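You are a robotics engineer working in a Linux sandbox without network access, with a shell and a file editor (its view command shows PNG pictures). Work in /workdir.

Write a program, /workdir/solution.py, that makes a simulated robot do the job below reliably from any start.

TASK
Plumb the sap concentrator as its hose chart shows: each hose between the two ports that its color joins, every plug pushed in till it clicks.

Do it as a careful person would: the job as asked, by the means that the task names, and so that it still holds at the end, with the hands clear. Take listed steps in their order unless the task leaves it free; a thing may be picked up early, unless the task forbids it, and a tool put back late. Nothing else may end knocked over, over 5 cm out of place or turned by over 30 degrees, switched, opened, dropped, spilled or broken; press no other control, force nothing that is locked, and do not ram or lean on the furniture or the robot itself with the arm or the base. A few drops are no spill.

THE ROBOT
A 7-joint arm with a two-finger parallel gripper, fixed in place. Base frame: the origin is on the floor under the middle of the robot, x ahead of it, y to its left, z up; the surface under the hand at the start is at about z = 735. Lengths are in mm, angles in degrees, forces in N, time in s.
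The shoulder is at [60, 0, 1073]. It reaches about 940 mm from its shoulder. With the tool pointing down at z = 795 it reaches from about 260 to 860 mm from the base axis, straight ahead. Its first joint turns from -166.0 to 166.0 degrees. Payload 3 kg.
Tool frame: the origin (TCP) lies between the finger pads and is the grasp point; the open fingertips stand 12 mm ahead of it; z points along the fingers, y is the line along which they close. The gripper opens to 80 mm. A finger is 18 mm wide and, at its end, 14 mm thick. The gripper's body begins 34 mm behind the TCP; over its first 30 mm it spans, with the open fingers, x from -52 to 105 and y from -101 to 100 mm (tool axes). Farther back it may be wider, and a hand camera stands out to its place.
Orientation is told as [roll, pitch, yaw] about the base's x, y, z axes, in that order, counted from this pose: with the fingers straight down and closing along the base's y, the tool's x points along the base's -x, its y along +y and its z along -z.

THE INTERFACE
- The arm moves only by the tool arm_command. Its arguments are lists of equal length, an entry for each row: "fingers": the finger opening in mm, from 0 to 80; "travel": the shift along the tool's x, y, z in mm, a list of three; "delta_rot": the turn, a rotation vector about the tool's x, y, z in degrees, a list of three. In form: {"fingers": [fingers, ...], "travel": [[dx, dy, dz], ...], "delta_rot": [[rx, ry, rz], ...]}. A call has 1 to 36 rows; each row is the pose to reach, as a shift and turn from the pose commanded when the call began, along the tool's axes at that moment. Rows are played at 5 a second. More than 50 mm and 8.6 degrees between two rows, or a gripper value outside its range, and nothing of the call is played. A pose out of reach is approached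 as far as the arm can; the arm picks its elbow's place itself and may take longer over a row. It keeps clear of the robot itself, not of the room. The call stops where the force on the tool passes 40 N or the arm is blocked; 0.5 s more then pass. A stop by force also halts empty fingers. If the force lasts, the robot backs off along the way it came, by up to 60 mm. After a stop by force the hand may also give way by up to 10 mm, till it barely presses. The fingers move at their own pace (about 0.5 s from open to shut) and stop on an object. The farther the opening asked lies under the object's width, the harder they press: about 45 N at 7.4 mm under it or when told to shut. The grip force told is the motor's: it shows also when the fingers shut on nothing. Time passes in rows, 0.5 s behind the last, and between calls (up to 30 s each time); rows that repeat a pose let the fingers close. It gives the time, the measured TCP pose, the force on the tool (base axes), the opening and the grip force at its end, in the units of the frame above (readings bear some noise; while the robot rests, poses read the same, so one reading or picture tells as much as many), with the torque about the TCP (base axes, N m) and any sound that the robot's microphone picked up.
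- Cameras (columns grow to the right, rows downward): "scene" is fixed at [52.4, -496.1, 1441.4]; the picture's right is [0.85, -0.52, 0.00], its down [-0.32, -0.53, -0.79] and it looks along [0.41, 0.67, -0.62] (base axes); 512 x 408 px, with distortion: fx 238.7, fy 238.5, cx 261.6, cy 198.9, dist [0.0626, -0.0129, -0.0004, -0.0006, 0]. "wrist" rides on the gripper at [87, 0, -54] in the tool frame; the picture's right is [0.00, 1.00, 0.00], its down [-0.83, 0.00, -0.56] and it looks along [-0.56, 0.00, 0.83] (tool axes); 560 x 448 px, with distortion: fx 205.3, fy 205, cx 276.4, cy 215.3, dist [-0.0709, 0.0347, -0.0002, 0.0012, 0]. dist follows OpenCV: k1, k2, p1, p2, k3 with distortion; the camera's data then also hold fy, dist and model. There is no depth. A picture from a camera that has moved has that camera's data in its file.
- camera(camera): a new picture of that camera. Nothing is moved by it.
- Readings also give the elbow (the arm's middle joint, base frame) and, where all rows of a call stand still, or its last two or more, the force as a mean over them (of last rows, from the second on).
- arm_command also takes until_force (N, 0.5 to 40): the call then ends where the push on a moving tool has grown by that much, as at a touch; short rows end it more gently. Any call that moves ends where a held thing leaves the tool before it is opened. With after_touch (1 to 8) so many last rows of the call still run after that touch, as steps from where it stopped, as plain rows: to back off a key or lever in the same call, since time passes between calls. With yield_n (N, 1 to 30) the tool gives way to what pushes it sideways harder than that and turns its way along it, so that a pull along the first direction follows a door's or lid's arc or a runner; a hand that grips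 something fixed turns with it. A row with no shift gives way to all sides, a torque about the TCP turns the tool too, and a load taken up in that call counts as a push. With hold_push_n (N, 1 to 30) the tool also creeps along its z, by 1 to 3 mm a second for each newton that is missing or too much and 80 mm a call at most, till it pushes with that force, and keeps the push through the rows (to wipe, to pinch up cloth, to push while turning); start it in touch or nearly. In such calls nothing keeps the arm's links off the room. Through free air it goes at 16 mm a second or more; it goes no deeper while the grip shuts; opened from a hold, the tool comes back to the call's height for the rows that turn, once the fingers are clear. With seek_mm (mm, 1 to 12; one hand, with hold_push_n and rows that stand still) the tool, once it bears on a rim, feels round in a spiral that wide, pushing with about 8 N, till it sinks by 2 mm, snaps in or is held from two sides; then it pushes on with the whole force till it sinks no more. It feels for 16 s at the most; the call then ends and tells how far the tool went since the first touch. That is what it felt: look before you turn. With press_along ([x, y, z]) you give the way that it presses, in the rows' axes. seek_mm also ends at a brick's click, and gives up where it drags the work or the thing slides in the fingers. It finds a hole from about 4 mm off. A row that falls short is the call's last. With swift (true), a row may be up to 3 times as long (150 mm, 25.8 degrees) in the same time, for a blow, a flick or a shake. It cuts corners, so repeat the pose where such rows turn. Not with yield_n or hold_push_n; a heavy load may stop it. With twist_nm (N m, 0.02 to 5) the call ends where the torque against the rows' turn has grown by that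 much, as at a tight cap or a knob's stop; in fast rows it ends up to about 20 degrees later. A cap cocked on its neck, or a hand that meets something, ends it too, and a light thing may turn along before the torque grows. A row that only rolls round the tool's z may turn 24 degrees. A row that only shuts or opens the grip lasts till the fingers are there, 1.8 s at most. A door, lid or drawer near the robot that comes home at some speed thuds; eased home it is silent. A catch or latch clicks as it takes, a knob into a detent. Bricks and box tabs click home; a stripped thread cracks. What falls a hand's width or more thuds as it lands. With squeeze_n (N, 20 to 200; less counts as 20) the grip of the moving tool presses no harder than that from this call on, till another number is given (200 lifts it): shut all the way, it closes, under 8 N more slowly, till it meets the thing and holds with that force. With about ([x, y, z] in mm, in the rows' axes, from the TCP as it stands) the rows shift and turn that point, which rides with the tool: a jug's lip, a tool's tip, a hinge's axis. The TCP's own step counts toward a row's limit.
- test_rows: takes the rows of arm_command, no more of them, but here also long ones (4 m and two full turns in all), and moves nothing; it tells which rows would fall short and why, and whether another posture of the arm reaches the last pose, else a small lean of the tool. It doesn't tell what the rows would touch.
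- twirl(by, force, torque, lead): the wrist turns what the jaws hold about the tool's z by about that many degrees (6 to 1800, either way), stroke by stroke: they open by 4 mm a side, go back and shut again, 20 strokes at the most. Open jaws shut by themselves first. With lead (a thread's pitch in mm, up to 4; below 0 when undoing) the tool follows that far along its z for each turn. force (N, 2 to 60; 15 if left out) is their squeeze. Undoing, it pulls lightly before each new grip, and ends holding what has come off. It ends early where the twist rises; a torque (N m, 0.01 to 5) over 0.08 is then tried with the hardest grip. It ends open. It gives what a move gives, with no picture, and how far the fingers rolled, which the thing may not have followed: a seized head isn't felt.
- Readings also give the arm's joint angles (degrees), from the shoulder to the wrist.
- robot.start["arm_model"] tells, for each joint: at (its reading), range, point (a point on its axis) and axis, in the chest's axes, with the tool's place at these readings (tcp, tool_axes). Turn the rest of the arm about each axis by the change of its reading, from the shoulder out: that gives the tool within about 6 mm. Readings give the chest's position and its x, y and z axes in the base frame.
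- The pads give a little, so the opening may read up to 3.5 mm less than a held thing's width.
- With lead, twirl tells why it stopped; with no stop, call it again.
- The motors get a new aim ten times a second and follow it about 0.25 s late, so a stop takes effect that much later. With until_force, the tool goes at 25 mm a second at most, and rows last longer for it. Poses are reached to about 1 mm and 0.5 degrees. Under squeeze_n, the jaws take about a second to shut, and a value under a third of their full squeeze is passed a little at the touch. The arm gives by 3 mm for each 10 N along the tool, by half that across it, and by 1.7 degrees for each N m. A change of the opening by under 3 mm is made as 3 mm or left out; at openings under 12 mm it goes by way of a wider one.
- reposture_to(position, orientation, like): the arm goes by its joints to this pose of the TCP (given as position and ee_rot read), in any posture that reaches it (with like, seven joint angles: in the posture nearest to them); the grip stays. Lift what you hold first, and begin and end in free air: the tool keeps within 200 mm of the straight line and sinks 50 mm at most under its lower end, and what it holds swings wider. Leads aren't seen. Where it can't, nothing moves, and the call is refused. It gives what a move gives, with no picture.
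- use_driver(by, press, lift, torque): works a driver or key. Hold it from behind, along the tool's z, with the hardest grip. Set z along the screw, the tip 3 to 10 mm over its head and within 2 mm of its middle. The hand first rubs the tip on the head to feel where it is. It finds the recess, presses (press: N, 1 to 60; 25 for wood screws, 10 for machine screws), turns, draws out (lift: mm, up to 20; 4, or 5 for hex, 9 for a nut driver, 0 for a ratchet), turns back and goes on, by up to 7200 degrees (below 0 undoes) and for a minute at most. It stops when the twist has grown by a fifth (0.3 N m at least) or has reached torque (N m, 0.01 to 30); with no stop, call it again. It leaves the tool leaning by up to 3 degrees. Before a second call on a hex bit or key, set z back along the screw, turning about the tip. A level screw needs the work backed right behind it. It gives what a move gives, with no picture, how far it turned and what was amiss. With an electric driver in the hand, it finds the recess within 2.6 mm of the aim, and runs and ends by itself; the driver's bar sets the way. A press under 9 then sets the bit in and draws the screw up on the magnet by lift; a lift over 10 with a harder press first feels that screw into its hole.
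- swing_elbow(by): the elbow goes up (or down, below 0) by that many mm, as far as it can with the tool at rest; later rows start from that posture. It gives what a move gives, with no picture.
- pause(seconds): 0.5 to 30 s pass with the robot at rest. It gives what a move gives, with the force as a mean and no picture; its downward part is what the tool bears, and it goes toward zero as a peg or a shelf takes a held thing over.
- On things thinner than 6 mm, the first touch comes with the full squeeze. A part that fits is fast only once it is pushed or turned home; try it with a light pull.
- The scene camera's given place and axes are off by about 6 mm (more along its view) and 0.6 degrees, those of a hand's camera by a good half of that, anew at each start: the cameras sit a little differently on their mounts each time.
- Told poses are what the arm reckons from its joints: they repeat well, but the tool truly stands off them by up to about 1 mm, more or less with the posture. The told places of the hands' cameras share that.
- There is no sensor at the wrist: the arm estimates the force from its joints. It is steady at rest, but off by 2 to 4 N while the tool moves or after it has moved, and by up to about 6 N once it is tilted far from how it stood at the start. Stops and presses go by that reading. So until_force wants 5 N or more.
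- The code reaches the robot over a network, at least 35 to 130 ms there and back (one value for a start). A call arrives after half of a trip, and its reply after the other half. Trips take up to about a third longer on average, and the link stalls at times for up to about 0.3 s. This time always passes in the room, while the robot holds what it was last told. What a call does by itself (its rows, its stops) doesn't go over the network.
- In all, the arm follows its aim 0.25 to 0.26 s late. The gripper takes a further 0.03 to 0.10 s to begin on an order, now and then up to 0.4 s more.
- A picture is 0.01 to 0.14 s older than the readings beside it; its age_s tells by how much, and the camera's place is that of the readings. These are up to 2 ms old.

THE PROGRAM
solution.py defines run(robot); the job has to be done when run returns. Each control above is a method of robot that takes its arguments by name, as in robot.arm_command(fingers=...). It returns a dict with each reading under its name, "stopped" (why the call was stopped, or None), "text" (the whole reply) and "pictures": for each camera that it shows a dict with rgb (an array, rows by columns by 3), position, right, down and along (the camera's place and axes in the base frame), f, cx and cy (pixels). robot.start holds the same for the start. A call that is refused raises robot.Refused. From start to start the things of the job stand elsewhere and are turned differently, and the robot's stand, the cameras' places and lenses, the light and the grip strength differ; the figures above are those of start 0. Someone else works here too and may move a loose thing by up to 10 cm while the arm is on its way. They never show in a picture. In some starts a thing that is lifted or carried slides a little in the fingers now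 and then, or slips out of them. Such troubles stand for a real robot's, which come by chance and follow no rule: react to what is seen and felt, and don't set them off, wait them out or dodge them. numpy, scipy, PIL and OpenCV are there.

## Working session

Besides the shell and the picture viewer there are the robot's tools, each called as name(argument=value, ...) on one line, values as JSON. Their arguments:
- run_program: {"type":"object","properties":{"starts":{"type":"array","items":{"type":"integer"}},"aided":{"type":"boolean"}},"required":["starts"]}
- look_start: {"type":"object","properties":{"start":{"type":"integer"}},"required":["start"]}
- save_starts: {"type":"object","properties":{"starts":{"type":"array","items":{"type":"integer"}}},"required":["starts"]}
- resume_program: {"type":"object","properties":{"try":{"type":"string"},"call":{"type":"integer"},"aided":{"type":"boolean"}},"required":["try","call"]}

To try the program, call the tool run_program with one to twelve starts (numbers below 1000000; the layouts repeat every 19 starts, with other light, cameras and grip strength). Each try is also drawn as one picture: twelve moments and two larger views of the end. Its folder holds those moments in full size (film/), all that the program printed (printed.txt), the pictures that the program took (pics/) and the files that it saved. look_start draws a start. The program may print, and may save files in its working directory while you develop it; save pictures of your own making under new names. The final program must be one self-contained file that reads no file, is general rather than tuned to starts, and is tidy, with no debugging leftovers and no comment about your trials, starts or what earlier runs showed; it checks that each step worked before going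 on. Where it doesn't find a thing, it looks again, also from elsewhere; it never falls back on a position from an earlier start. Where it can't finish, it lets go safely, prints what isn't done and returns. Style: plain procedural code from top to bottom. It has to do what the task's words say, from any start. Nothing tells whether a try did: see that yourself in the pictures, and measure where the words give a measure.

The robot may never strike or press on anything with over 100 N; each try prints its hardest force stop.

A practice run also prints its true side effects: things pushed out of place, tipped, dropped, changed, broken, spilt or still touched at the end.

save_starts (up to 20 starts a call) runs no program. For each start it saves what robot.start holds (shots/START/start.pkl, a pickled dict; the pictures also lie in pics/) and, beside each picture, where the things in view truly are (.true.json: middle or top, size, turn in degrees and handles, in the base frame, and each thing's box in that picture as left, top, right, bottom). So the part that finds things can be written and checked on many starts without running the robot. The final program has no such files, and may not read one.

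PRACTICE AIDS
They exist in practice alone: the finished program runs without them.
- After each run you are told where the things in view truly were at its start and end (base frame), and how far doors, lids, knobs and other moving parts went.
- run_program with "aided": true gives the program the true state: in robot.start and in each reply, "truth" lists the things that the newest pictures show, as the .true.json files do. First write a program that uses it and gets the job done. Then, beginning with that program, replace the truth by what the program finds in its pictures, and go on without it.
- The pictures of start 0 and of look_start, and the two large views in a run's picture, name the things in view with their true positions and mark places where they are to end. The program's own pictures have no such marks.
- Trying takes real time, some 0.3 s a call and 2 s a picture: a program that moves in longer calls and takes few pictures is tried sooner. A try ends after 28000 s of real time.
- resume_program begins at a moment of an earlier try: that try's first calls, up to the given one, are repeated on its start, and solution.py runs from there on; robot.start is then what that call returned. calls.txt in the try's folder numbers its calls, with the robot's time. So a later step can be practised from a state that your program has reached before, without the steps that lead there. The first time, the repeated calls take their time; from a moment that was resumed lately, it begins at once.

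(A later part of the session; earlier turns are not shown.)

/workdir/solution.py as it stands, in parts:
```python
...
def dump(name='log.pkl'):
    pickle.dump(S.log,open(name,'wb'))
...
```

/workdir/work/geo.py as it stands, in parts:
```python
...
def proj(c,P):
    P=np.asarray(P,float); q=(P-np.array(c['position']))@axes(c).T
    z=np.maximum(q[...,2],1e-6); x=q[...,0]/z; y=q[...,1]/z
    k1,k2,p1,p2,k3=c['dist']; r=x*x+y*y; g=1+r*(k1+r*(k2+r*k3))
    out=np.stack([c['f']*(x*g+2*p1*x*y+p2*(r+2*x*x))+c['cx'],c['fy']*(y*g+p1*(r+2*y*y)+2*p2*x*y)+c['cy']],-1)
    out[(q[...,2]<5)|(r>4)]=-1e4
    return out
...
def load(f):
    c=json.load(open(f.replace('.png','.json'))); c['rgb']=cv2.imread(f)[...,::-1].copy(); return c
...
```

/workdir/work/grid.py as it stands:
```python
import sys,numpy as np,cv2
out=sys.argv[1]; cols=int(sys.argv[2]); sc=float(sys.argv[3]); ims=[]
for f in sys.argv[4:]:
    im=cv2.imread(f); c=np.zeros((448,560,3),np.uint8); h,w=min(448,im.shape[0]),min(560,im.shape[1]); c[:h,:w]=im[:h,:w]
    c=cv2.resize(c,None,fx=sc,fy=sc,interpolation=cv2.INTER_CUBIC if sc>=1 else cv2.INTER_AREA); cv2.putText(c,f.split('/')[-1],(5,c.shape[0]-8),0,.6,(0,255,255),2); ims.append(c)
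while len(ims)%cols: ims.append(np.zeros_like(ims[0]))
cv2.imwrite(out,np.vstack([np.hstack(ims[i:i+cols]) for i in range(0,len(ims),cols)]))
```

View /workdir/work/g.png

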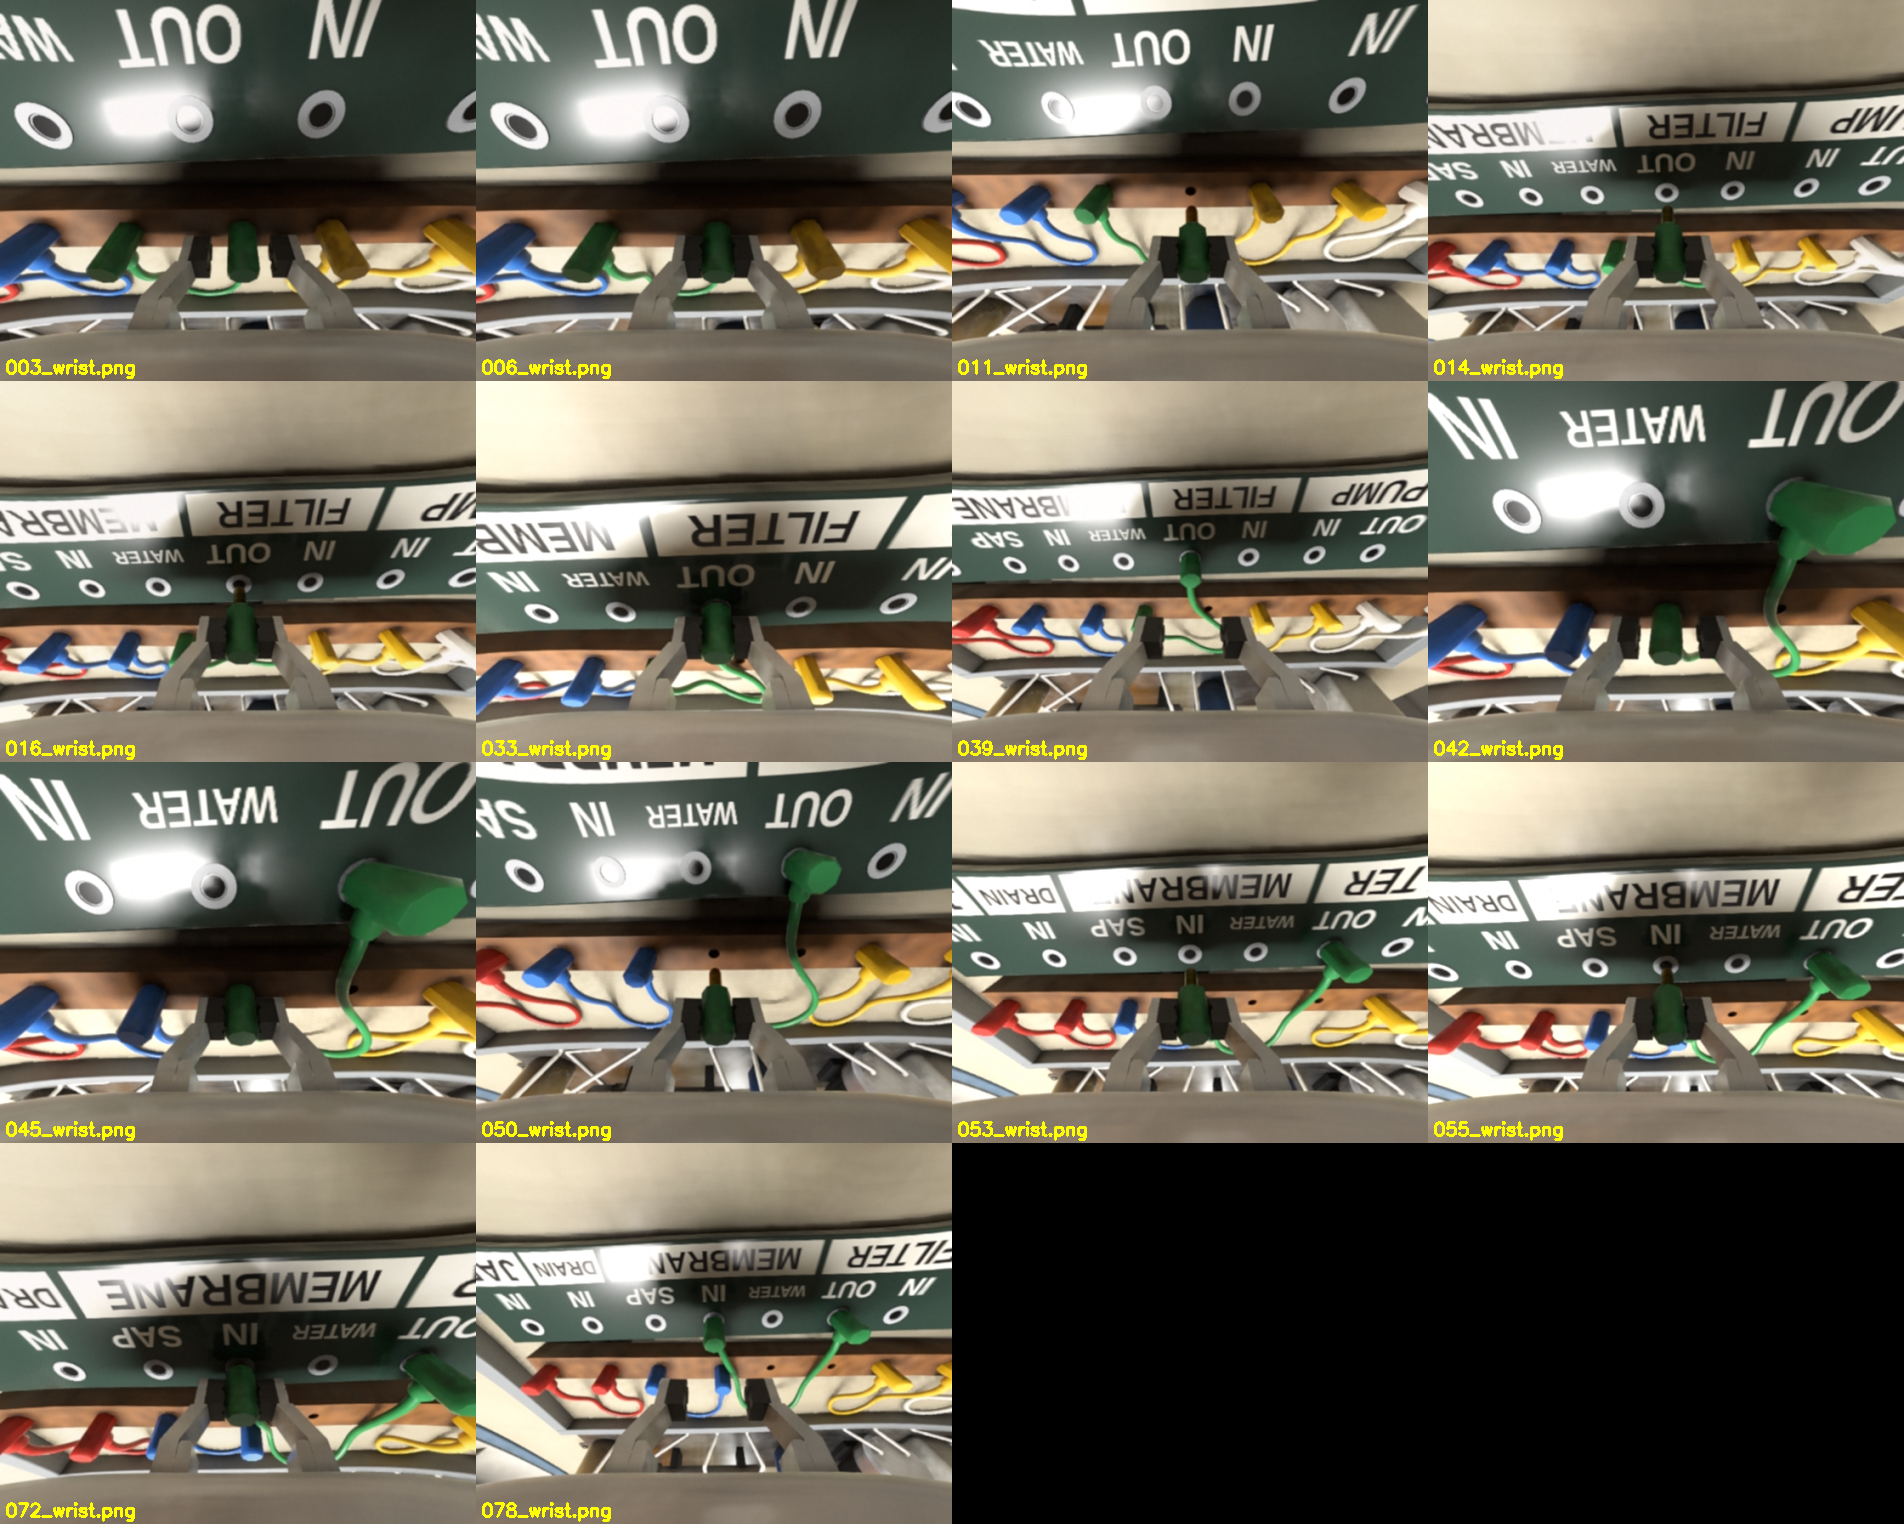

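```bash
cd /workdir
python3 - <<'E'
import cv2,numpy as np
a=cv2.imread('/workdir/shots/0/pics/000_wrist.png').astype(int);b=cv2.imread('/workdir/runs/003_start0/pics/000_wrist.png').astype(int);c=cv2.imread('/workdir/runs/004_start0/pics/000_wrist.png').astype(int)
print(abs(a-b).mean(),abs(b-c).mean(),a.mean((0,1)),b.mean((0,1)))
E
python3 -c "import torch" ; python3 -c "import sklearn"; python3 -c "import mujoco"; python3 -c "import cv2,scipy,numpy;print(cv2.__version__,scipy.__version__,numpy.__version__)"; python3 -c "import matplotlib"
cat > work/a3.py <<'E'
import sys; sys.path.insert(0,'work')
from geo import *
import time
Z=np.array([0,0,1.])
def hue_masks(rgb):
    h,s,v=np.moveaxis(cv2.cvtColor(rgb,cv2.COLOR_RGB2HSV).astype(int),-1,0); h=h*2
    ok=(s>100)&(v>50)
    return dict(red=ok&((h<10)|(h>340))&(s>130),yellow=ok&(h>38)&(h<65)&(s>130),green=ok&(h>95)&(h<160),blue=ok&(h>200)&(h<240)&(s>120),panel=(h>100)&(h<190)&(s>30)&(v<170))
def coarse(pics):
    step=5.; g=np.arange(-1000,1000,step); X,Y=np.meshgrid(g,g); P=np.stack([X,Y,np.full_like(X,755)],-1)
    maps={}
    for c in pics:
        m=proj(c,P).astype(np.float32)
        im=cv2.remap(c['rgb'],m[...,0],m[...,1],cv2.INTER_LINEAR)
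        for k,mk in hue_masks(im).items(): maps[k]=np.maximum(maps.get(k,0),mk.astype(np.float32))
    best=[]
    n=len(g)
    for a in range(0,360,4):
        M=cv2.getRotationMatrix2D((n/2,n/2),a,1)
        W={k:cv2.warpAffine(m,M,(n,n)) for k,m in maps.items()}
        sc=2*np.roll(cv2.blur(W['panel'],(116,12)),17,0)
        for k,du in (('yellow',-128),('green',0),('blue',128),('red',256)):
            f=np.roll(cv2.blur(W[k],(20,24)),(-10,-round(du/step)),(0,1))
            sc+=np.minimum(f/.1,1)*(f<.6)
        sc[:n//2+60]=0; sc[:,:n//2-80]=0; sc[:,n//2+80:]=0
        j,k=np.unravel_index(sc.argmax(),sc.shape); t=np.radians(a)
        u=np.array([np.cos(t),np.sin(t),0]); v=np.cross(Z,u)
        best.append((sc.max(),g[k]*u+g[j]*v,a))
    return max(best,key=lambda b:b[0])
for s in range(19):
    d=pickle.load(open(f'shots/{s}/start.pkl','rb')); t=time.time()
    T=[t for c in('scene','wrist') for t in json.load(open(f'shots/{s}/pics/000_{c}.true.json'))['things'] if t['name']=='green hose plug']
    b=coarse(d['pictures'].values()); print(s,round(b[0],2),b[1].round(),b[2]-360,np.mean([t['centre'] for t in T],0).round(),T[0]['yaw'],round(time.time()-t,2))
E
python3 work/a3.py
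```

```text
0.0 0.0 [123.47789381 135.31962691 143.36930405] [123.47789381 135.31962691 143.36930405]
4.12.0 1.16.1 2.3.5
0 5.11 [478. 410.   0.] -48 [470. 404. 766.] -47.0 0.69
1 4.26 [469. 429.  -0.] -48 [440. 426. 766.] -45.0 0.71
2 4.42 [450. 344.   0.] -44 [460. 395. 766.] -46.0 0.73
3 5.35 [338. 473.  -0.] -44 [357. 506. 766.] -53.0 0.59
4 4.92 [512. 380.   0.] -48 [476. 390. 766.] -45.0 0.65
5 2.89 [411. 534.  -0.] -44 [404. 532. 766.] -45.0 0.72
6 5.23 [487. 468.   0.] -44 [512. 458. 766.] -44.0 0.58
7 4.51 [525. 508.   0.] -44 [525. 520. 766.] -45.0 0.61
8 4.76 [531. 356.   0.] -44 [542. 373. 766.] -42.0 0.58
9 5.72 [472. 330.   0.] -44 [500. 340. 766.] -41.0 0.75
10 4.77 [427. 457.  -0.] -44 [452. 458. 766.] -44.0 0.73
11 4.9 [482. 334.   0.] -44 [491. 351. 766.] -51.0 0.75
12 4.14 [472. 302.   0.] -44 [468. 288. 766.] -50.0 0.7
13 5.56 [445. 439.   0.] -44 [454. 461. 766.] -37.0 0.64
14 5.48 [514. 348.   0.] -48 [476. 320. 766.] -45.0 0.63
15 5.82 [508. 476.   0.] -44 [543. 458. 766.] -41.0 0.65
16 5.0 [447. 499.  -0.] -44 [455. 524. 766.] -47.0 0.64
17 5.28 [465. 489.  -0.] -44 [468. 522. 766.] -43.0 0.64
18 4.67 [ 408. -315.    0.] -136 [ 390. -334.  766.] -135.0 0.66Traceback (most recent call last):
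  File "<string>", line 1, in <module>
    import torch
ModuleNotFoundError: No module named 'torch'
Traceback (most recent call last):
  File "<string>", line 1, in <module>
    import sklearn
ModuleNotFoundError: No module named 'sklearn'
Traceback (most recent call last):
  File "<string>", line 1, in <module>
    import matplotlib
ModuleNotFoundError: No module named 'matplotlib'
```

```bash
cd /workdir; mkdir -p work/src; cat > work/src/00_head.py <<'E'
"""Plumb the sap concentrator as its hose chart shows.

Lengths are in mm, angles in degrees, forces in N. In the panel's frame u runs along the
row of ports as the chart is read, and v leads away from the robot, toward the chart.
"""
from types import SimpleNamespace

import cv2
import numpy as np
from scipy.ndimage import map_coordinates
from scipy.optimize import least_squares
from scipy.spatial.transform import Rotation

UP = np.array([0.0, 0.0, 1.0])
TOOL_DOWN = np.diag([-1.0, 1.0, -1.0])

TABLE_Z = 735.0
PANEL_HEIGHT = 28.0
PORT_U = np.array([-263, -201, -147, -85, -31, 31, 85, 139, 201, 263], float)
RING_RADII = (4.8, 10.0)


E
cat > work/src/10_motion.py <<'E'
# ---------------------------------------------------------------- moving

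def unit(vector):
    return vector / max(np.linalg.norm(vector), 1e-9)


def heading(degrees):
    return np.array([np.cos(np.radians(degrees)), np.sin(np.radians(degrees)), 0.0])


def bearing(vector):
    return np.degrees(np.arctan2(vector[1], vector[0]))


def wrap(degrees):
    return (degrees + 180.0) % 360.0 - 180.0


def turn(vector):
    return Rotation.from_rotvec(vector, degrees=True).as_matrix()


def tool_axes(yaw, pitch=0.0, roll=0.0):
    return Rotation.from_euler("xyz", [roll, pitch, yaw], degrees=True).as_matrix() @ TOOL_DOWN


def take_reading(job, reply):
    job.reply = reply
    job.at = np.array(reply["position"], float)
    job.axes = tool_axes(*reply["ee_rot"][::-1])


def reset_aim(job):
    job.aim, job.aim_axes = job.at.copy(), job.axes.copy()


def move(job, to=None, axes=None, fingers=None, step=40.0, settle=1, **options):
    """Go straight to a pose. Returns False if the arm was stopped on the way."""
    to = job.aim if to is None else np.asarray(to, float)
    axes = job.aim_axes if axes is None else axes
    job.fingers = job.fingers if fingers is None else float(fingers)
    while True:
        shift = job.aim_axes.T @ (to - job.aim)
        spin = Rotation.from_matrix(job.aim_axes.T @ axes).as_rotvec(degrees=True)
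        count = int(max(1, np.ceil(np.linalg.norm(shift) / step), np.ceil(np.linalg.norm(spin) / 7.5)))
        played = min(count, 36 - settle)
        parts = np.r_[np.arange(1, played + 1), [played] * settle] / count
        take_reading(job, job.robot.arm_command(
            fingers=[job.fingers] * len(parts), travel=np.outer(parts, shift).tolist(),
            delta_rot=np.outer(parts, spin).tolist(), **options))
        if job.reply["stopped"]:
            reset_aim(job)
            return False
        job.aim = job.aim + job.aim_axes @ shift * parts[-1]
        job.aim_axes = job.aim_axes @ turn(spin * parts[-1])
        if played == count:
            return True


E
cat > work/src/20_camera.py <<'E'
# ---------------------------------------------------------------- cameras

def view_of(picture, mount=np.zeros(6)):
    """A picture with its camera's pose, corrected by the mount's shift and turn."""
    told = np.array([picture["right"], picture["down"], picture["along"]], float)
    return SimpleNamespace(
        picture=picture, rgb=picture["rgb"], place=np.array(picture["position"]) + mount[:3] @ told,
        axes=turn(mount[3:]) @ told, dist=np.array(picture["dist"], float),
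        focal=np.array([picture["f"], picture["fy"]]), middle=np.array([picture["cx"], picture["cy"]]))


def look(job):
    return view_of(job.robot.camera(camera="wrist")["pictures"]["wrist"], job.mount)


def project(view, points):
    local = (np.asarray(points, float) - view.place) @ view.axes.T
    depth = np.maximum(local[..., 2], 1e-3)
    x, y = local[..., 0] / depth, local[..., 1] / depth
    k1, k2, p1, p2, k3 = view.dist
    r2 = np.minimum(x * x + y * y, 4.0)
    gain = 1 + r2 * (k1 + r2 * (k2 + r2 * k3))
    flat = np.stack([x * gain + 2 * p1 * x * y + p2 * (r2 + 2 * x * x),
                     y * gain + 2 * p2 * x * y + p1 * (r2 + 2 * y * y)], -1)
    return np.where((r2 < 4.0)[..., None], flat * view.focal + view.middle, -1e4)


def plane_grid(origin, across, along, half_across, half_along, step):
    """Points on a plane: columns follow `across`, rows follow `along`."""
    columns = np.arange(-round(half_across / step), round(half_across / step) + 1) * step
    rows = np.arange(-round(half_along / step), round(half_along / step) + 1) * step
    return origin + columns[None, :, None] * across + rows[:, None, None] * along


def sample(view, grid, image=None):
    pixels = project(view, grid).astype(np.float32)
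    return cv2.remap(view.rgb if image is None else image, pixels[..., 0], pixels[..., 1], cv2.INTER_LINEAR)


def colour_masks(rgb):
    hue, sat, val = np.moveaxis(cv2.cvtColor(rgb, cv2.COLOR_RGB2HSV).astype(int), -1, 0)
    hue, lit = 2 * hue, val > 50
    return {"red": lit & (sat > 130) & ((hue < 10) | (hue > 340)),
            "yellow": lit & (sat > 130) & (hue > 38) & (hue < 65),
            "green": lit & (sat > 100) & (hue > 95) & (hue < 160),
            "blue": lit & (sat > 120) & (hue > 200) & (hue < 240),
            "panel": (sat > 30) & (val < 170) & (hue > 100) & (hue < 190)}


E
cat > work/src/30_panel.py <<'E'
# ---------------------------------------------------------------- the port panel

def guess_panel(views):
    """Rough middle and direction of the port row: a green strip with coloured hoses behind it."""
    step = 5.0
    grid = plane_grid((TABLE_Z + 20) * UP, heading(0), heading(90), 1000, 1000, step)
    size, mid = len(grid), len(grid) // 2
    maps = {}
    for view in views:
        for name, mask in colour_masks(sample(view, grid)).items():
            maps[name] = np.maximum(maps.get(name, 0), mask.astype(np.float32))
    best = (-1.0, None, None)
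    for yaw in range(-180, 180, 4):
        matrix = cv2.getRotationMatrix2D((mid, mid), yaw, 1)
        turned = {name: cv2.warpAffine(mask, matrix, (size, size)) for name, mask in maps.items()}
        score = 2 * np.roll(cv2.blur(turned["panel"], (116, 12)), 4, 0)
        for name, u in (("yellow", -128), ("green", 0), ("blue", 128), ("red", 256)):
            share = np.roll(cv2.blur(turned[name], (20, 24)), (-24, -round(u / step)), (0, 1))
            score += np.minimum(share / 0.1, 1) * (share < 0.6)
        score[:mid + 50] = score[:, :mid - 80] = score[:, mid + 80:] = 0
        row, column = np.unravel_index(score.argmax(), score.shape)
        if score.max() > best[0]:
            middle = step * ((column - mid) * heading(yaw) + (row - mid) * heading(yaw + 90))
            best = (score.max(), middle + (TABLE_Z + PANEL_HEIGHT) * UP, float(yaw))
    return best[1:]


def panel_at(middle, yaw):
    u, v = heading(yaw), heading(yaw + 90)
    return SimpleNamespace(middle=middle, yaw=yaw, u=u, v=v, ports=middle + PORT_U[:, None] * u)


def on_panel(panel, u, v, height):
    return panel.middle + u * panel.u + v * panel.v + height * UP


def ring_match(view, grid, step):
    """How much each place of a level grid looks like a port's ring, with the places."""
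    half = round(13 / step)
    radius = np.hypot(*np.mgrid[-half:half + 1, -half:half + 1]) * step
    ring = ((radius > RING_RADII[0]) & (radius < RING_RADII[1])).astype(np.float32)
    grey = sample(view, grid, view.rgb.mean(2).astype(np.float32))
    match = cv2.matchTemplate(grey, cv2.GaussianBlur(ring, (0, 0), max(0.8, 0.7 / step)), cv2.TM_CCOEFF_NORMED)
    return np.nan_to_num(match), grid[half:-half, half:-half]


def find_port_row(view, middle, yaw):
    """The row of ten rings near a guess, or None."""
    step = 1.5
    match, places = ring_match(view, plane_grid(middle, heading(yaw), heading(yaw + 90), 480, 260, step), step)
    match = cv2.GaussianBlur(cv2.dilate(np.clip(match, 0, 1) ** 2, np.ones((3, 3))), (0, 0), 1)
    best = (0.0, None, None)
    for skew in np.arange(-24, 24.1, 0.4):
        shifts = np.rint(PORT_U[:, None] * heading(skew)[1::-1] / step).astype(int)
        score = sum(np.roll(match, tuple(-shift), (0, 1)) for shift in shifts) / len(shifts)
        if score.max() > best[0]:
            best = (score.max(), places[np.unravel_index(score.argmax(), score.shape)], yaw + skew)
    return panel_at(*best[1:]) if best[0] > 0.3 else None


def peak_offset(before, peak, after):
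    return (before - after) / (2 * min(before + after - 2 * peak, -1e-9))


def find_ring(view, near, reach):
    """The middle of the ring within `reach` of a place, or None."""
    step = 0.5
    match, places = ring_match(view, plane_grid(near, heading(0), heading(90), 13 + reach, 13 + reach, step), step)
    row, column = np.unravel_index(match.argmax(), match.shape)
    if match.max() < 0.85 or min(row, column) == 0 or max(row, column) == len(match) - 1:
        return None
    return places[row, column] + step * np.array([peak_offset(*match[row, column - 1:column + 2]),
                                                  peak_offset(*match[row - 1:row + 2, column]), 0])


def calibrate(job, pictures):
    """Fit the panel's pose and the hand camera's mount to the rings seen from several sides."""
    fit = np.r_[job.mount, job.panel.middle, job.panel.yaw]
    for reach in (12, 4):
        seen = []
        for picture in pictures:
            view = view_of(picture, fit[:6])
            rings = {k: find_ring(view, port, reach) for k, port in enumerate(panel_at(fit[6:9], fit[9]).ports)}
            found = [k for k in rings if rings[k] is not None]
            if found:
                seen.append((picture, found, project(view, [rings[k] for k in found])))
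        if len(seen) < 3:
            return False

        def misfit(x):
            ports = panel_at(x[6:9], x[9]).ports
            errors = [(project(view_of(picture, x[:6]), ports[found]) - pixels).ravel() for picture, found, pixels in seen]
            return np.concatenate(errors + [x[:3] / 10, x[3:6]])

        result = least_squares(misfit, fit, loss="soft_l1", f_scale=0.4)
        fit = result.x
    job.mount, job.panel = fit[:6], panel_at(fit[6:9], fit[9])
    return len(result.fun) > 40 and np.median(np.abs(result.fun)) < 0.5


E
cat > work/debug.py <<'E'

# ---- development wrapper
import pickle as _pickle, traceback as _tb
class _Proxy:
    def __init__(s, r):
        s._r = r; s.start = r.start; s.Refused = r.Refused; s.log = [('start', {}, r.start)]; s.tag = ''
    def __getattr__(s, n):
        f = getattr(s._r, n)
        def g(**k):
            r = f(**k)
            s.log.append((n, dict(k, tag=s.tag), r)); return r
        return g
_run = run
def run(robot):
    p = _Proxy(robot)
    try:
        _run(p)
    except Exception:
        print(_tb.format_exc())
    finally:
        _pickle.dump(p.log, open('log.pkl', 'wb'))
E
cat > work/e3.py <<'E'
def run(robot):
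    job = SimpleNamespace(robot=robot, mount=np.zeros(6), fingers=80.0)
    take_reading(job, robot.start); reset_aim(job)
    middle, yaw = guess_panel([view_of(p) for p in robot.start["pictures"].values()])
    P = panel_at(middle, yaw)
    def shot(tag, u, v, h, dy=0, pitch=0):
        ok = move(job, on_panel(P, u, v, h), tool_axes(P.yaw + 90 + dy, pitch))
        if not ok or np.linalg.norm(job.at - job.aim) > 2: print('SHORT', tag, job.reply['stopped'], job.at - job.aim)
        robot.tag = tag
        return look(job)
    o = shot('over', 0, 30, 240, 0, 30)
    P = job.panel = find_port_row(o, middle, yaw)
    shot('chart', 0, -30, 240, 0, -50)
    vs = [o, shot('yawA', -140, 40, 100, 45, 0), shot('endA', -340, 100, 160, 0, 25)]
    for u in (-256, -128, 0, 128, 256):
        vs.append(shot(f'low{u}', u, 70, 90))
    vs += [shot('endB', 340, 100, 160, 0, 25), shot('yawB', 140, 40, 100, -45, 0)]
    ok = calibrate(job, [v.picture for v in vs]); P = job.panel
    print(ok, job.mount.round(2), P.middle.round(1), round(P.yaw, 2))
    T = {}
    for n, k, r in robot.log:
        for t in r.get('truth', []):
            if 'plug' in t['name'] and t['tilt'] > 20: T[t['name']] = t
    for t in T.values():
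        d = np.array(t['centre']) - P.middle
        print(t['name'], round(d @ P.u), round(d @ P.v), t['centre'][2], 'tilt', t['tilt'], 'yaw', round(wrap(t['yaw'] - P.yaw)), t['foot_top_z'])
        move(job, job.aim + 60 * UP)
        shot('lie0', d @ P.u, d @ P.v + 10, 100, 0, 30)
        shot('lie1', d @ P.u, d @ P.v, 70, 50, 0)
        shot('lie2', d @ P.u, d @ P.v, 70, -50, 0)
E
cat work/src/*.py work/e3.py work/debug.py > solution.py
```

```text
(no output)
```

run_program(starts=[1], aided=true)

```text
start 1: the program ran to its end; ended at 36 s after 29 calls; force stops 0; side effects: none; picture: runs/005_start1/film.png
truly, at the start (base frame, mm): white hose middle [238.0, 668.0, 785.0]; white hose plug middle [152.0, 734.0, 743.0], turned -85.0 degrees; white hose plug middle [283.0, 583.0, 766.0], turned -32.0 degrees; yellow hose middle [407.0, 574.0, 751.0]; yellow hose plug middle [324.0, 541.0, 766.0], turned -45.0 degrees; yellow hose plug middle [375.0, 491.0, 766.0], turned -45.0 degrees; green hose middle [498.0, 483.0, 751.0]; green hose plug middle [414.0, 451.0, 766.0], turned -45.0 degrees; green hose plug middle [465.0, 400.0, 766.0], turned -45.0 degrees; blue hose middle [588.0, 393.0, 751.0]; blue hose plug middle [505.0, 360.0, 766.0], turned -45.0 degrees; blue hose plug middle [556.0, 309.0, 766.0], turned -45.0 degrees; red hose middle [679.0, 302.0, 751.0]; red hose plug middle [595.0, 270.0, 766.0], turned -45.0 degrees; red hose plug middle [646.0, 219.0, 766.0], turned -45.0 degrees; hose rest middle [436.0, 422.0, 748.0], turned -45.0 degrees
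truly, at the end (base frame, mm): white hose middle [239.0, 668.0, 785.0]; white hose plug middle [152.0, 734.0, 743.0], turned -76.0 degrees; white hose plug middle [283.0, 583.0, 766.0], turned -32.0 degrees; yellow hose middle [407.0, 574.0, 751.0]; yellow hose plug middle [324.0, 541.0, 766.0], turned -45.0 degrees; yellow hose plug middle [375.0, 491.0, 766.0], turned -45.0 degrees; green hose middle [498.0, 483.0, 751.0]; green hose plug middle [414.0, 451.0, 766.0], turned -45.0 degrees; green hose plug middle [465.0, 400.0, 766.0], turned -45.0 degrees; blue hose middle [588.0, 393.0, 751.0]; blue hose plug middle [505.0, 360.0, 766.0], turned -45.0 degrees; blue hose plug middle [556.0, 309.0, 766.0], turned -45.0 degrees; red hose middle [679.0, 302.0, 751.0]; red hose plug middle [595.0, 270.0, 766.0], turned -45.0 degrees; red hose plug middle [646.0, 219.0, 766.0], turned -45.0 degrees; hose rest middle [436.0, 422.0, 748.0], turned -45.0 degrees
True [-1.8  -0.78 -0.72  0.36  0.25 -0.1 ] [393.  378.5 760.5] -45.01
white hose plug -422 81 743.0 tilt 90 yaw -40 [735.0, 752.0]
SHORT lie0 None [ 23.92777496 -31.56991039   3.96578627]
SHORT lie1 None [ 25.3        -31.7          4.26578627]
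SHORT lie2 None [ 25.2        -30.6          3.96578627]
```

```bash
cd /workdir; python3 - <<'E'
import pickle
L=pickle.load(open('runs/005_start1/log.pkl','rb'))
for n,k,r in L[-8:]:
    if n=='arm_command': print(len(k['fingers']),k['travel'][-1],k['delta_rot'][-1]); print(r['text'][:900].replace('\n',' | ')); print()
E
python3 work/grid.py work/g.png 4 .85 $(ls runs/005_start1/pics/*wrist.png | grep -v 000_)
```

```text
3 [3.589316889146813e-15, 3.696136770964091e-15, -60.00000000000004] [0.0, 0.0, 0.0]
clock: 26.0 | position: [516.5, 309.3, 922.9] | ee_rot: [0.1, 0.0, -0.1] | wrist_force: [-0.7, 0.9, 1.1] | moment: [-0.07, 0.03, -0.01] | width: 79.9 | finger_force: 0.1 | joint angles: [0.7, 14.8, 33.7, 126.2, -12.1, 42.0, 42.7] | elbow: [207.1, 47.9, 1361.1] | joints allow a turn about the tool's z of: [80.0, -280.0] | chest position: [-0.1, -0.1, 1072.9] | chest axes: [[1.0, 0.0, 0.0], [0.0, 1.0, 0.0], [0.0, 0.0, 1.0]]

16 [359.3504891346305, 430.98803993464867, 62.465786271633995] [11.82509176470095, 28.414512294796953, -44.13184327002826]
clock: 29.7 | position: [183.0, 709.5, 864.5] | ee_rot: [-0.9, 28.1, 41.4] | wrist_force: [0.6, -1.6, 0.6] | moment: [0.26, 0.1, -0.16] | width: 79.9 | finger_force: 0.1 | joint angles: [66.5, 77.2, 34.4, 27.1, -16.5, 102.4, 40.5] | elbow: [145.9, 314.9, 1077.1] | out of reach, approached as far as the arm can: row 14 (row 14: the arm is stretched; short by 3.0 mm and 0.0 degrees) | joints allow a turn about the tool's z of: [80.0, -250.0] | chest position: [-0.2, -0.1, 1072.9] | chest axes: [[1.0, 0.0001, 0.0], [-0.0001, 1.0, 0.0], [0.0, 0.0, 1.0]]

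9 [-6.339745962155583, -2.397295815997698e-13, 30.980762113533203] [13.082094175951239, -28.05464149508521, -48.823040134050885]
clock: 32.1 | position: [177.3, 702.3, 834.8] | ee_rot: [-2.2, -0.7, 92.0] | wrist_force: [-0.1, 0.7, -0.4] | moment: [0.02, 0.2, -0.04] | width: 79.9 | finger_force: 0.0 | joint angles: [45.7, 57.6, 47.0, 84.7, -49.2, 58.2, 13.8] | elbow: [224.1, 255.1, 1195.1] | joints allow a turn about the tool's z of: [150.0, -230.0] | chest position: [-0.1, -0.1, 1072.9] | chest axes: [[1.0, 0.0, 0.0], [0.0, 1.0, 0.0], [0.0, 0.0, 1.0]]

15 [0.0, 0.0, 0.0] [1.8605603699040067e-16, 5.5166481798156524e-15, 100.00000000000003]
clock: 35.8 | position: [177.2, 703.4, 834.5] | ee_rot: [1.2, -2.1, -8.0] | wrist_force: [-1.6, 1.1, -0.7] | moment: [-0.04, -0.02, -0.05] | width: 79.9 | finger_force: 0.0 | joint angles: [54.8, 51.2, 33.3, 85.8, -35.5, 52.4, 108.0] | elbow: [190.1, 263.0, 1217.0] | joints allow a turn about the tool's z of: [50.0, -330.0] | chest position: [-0.1, -0.1, 1072.9] | chest axes: [[1.0, 0.0, 0.0], [0.0, 1.0, 0.0], [0.0, 0.0, 1.0]]
```

View /workdir/work/g.png

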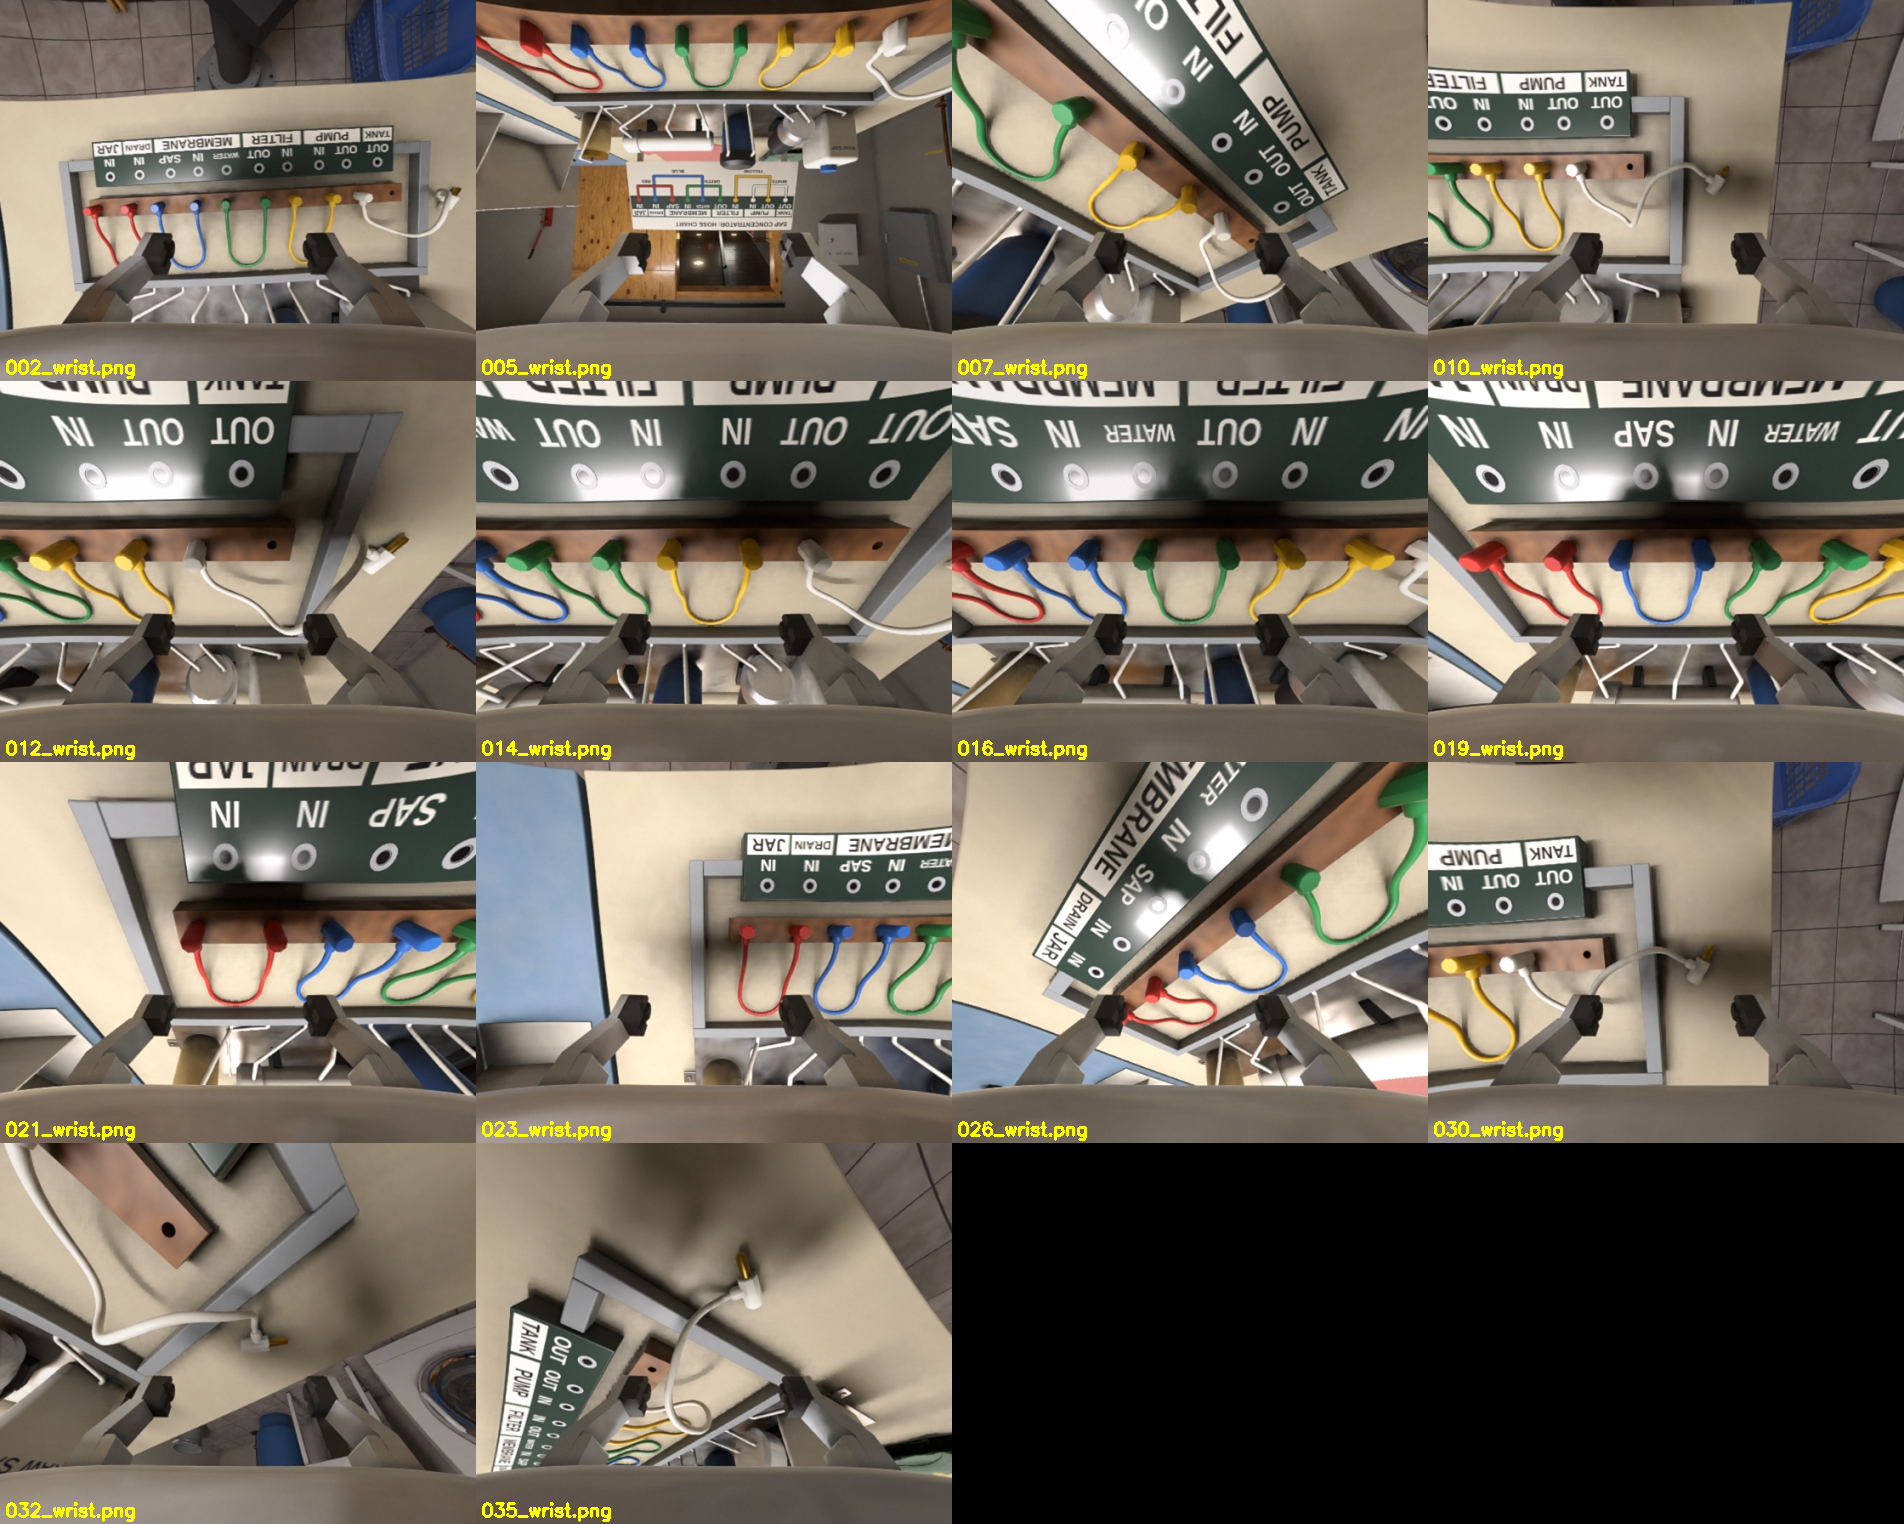

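```bash
cd /workdir; python3 - <<'E'
s=open('work/src/10_motion.py').read()
s=s.replace('''        if job.reply["stopped"]:
''','''        if job.reply["stopped"] or "out of reach" in job.reply["text"]:
''')
open('work/src/10_motion.py','w').write(s)
s=open('work/e3.py').read()
s=s.replace("shot('lie0', d @ P.u, d @ P.v + 10, 100, 0, 30)","shot('lie0', d @ P.u, d @ P.v, 90, 0, 10)")
s=s.replace("-340, 100, 160, 0, 25","-320, 80, 160, 0, 15").replace("340, 100, 160, 0, 25","320, 80, 160, 0, 15")
s=s.replace("print('SHORT', tag, job.reply['stopped'], job.at - job.aim)","print('SHORT', tag, job.reply['stopped'])")
open('work/e3.py','w').write(s)
E
cat work/src/*.py work/e3.py work/debug.py > solution.py
```

```text
(no output)
```

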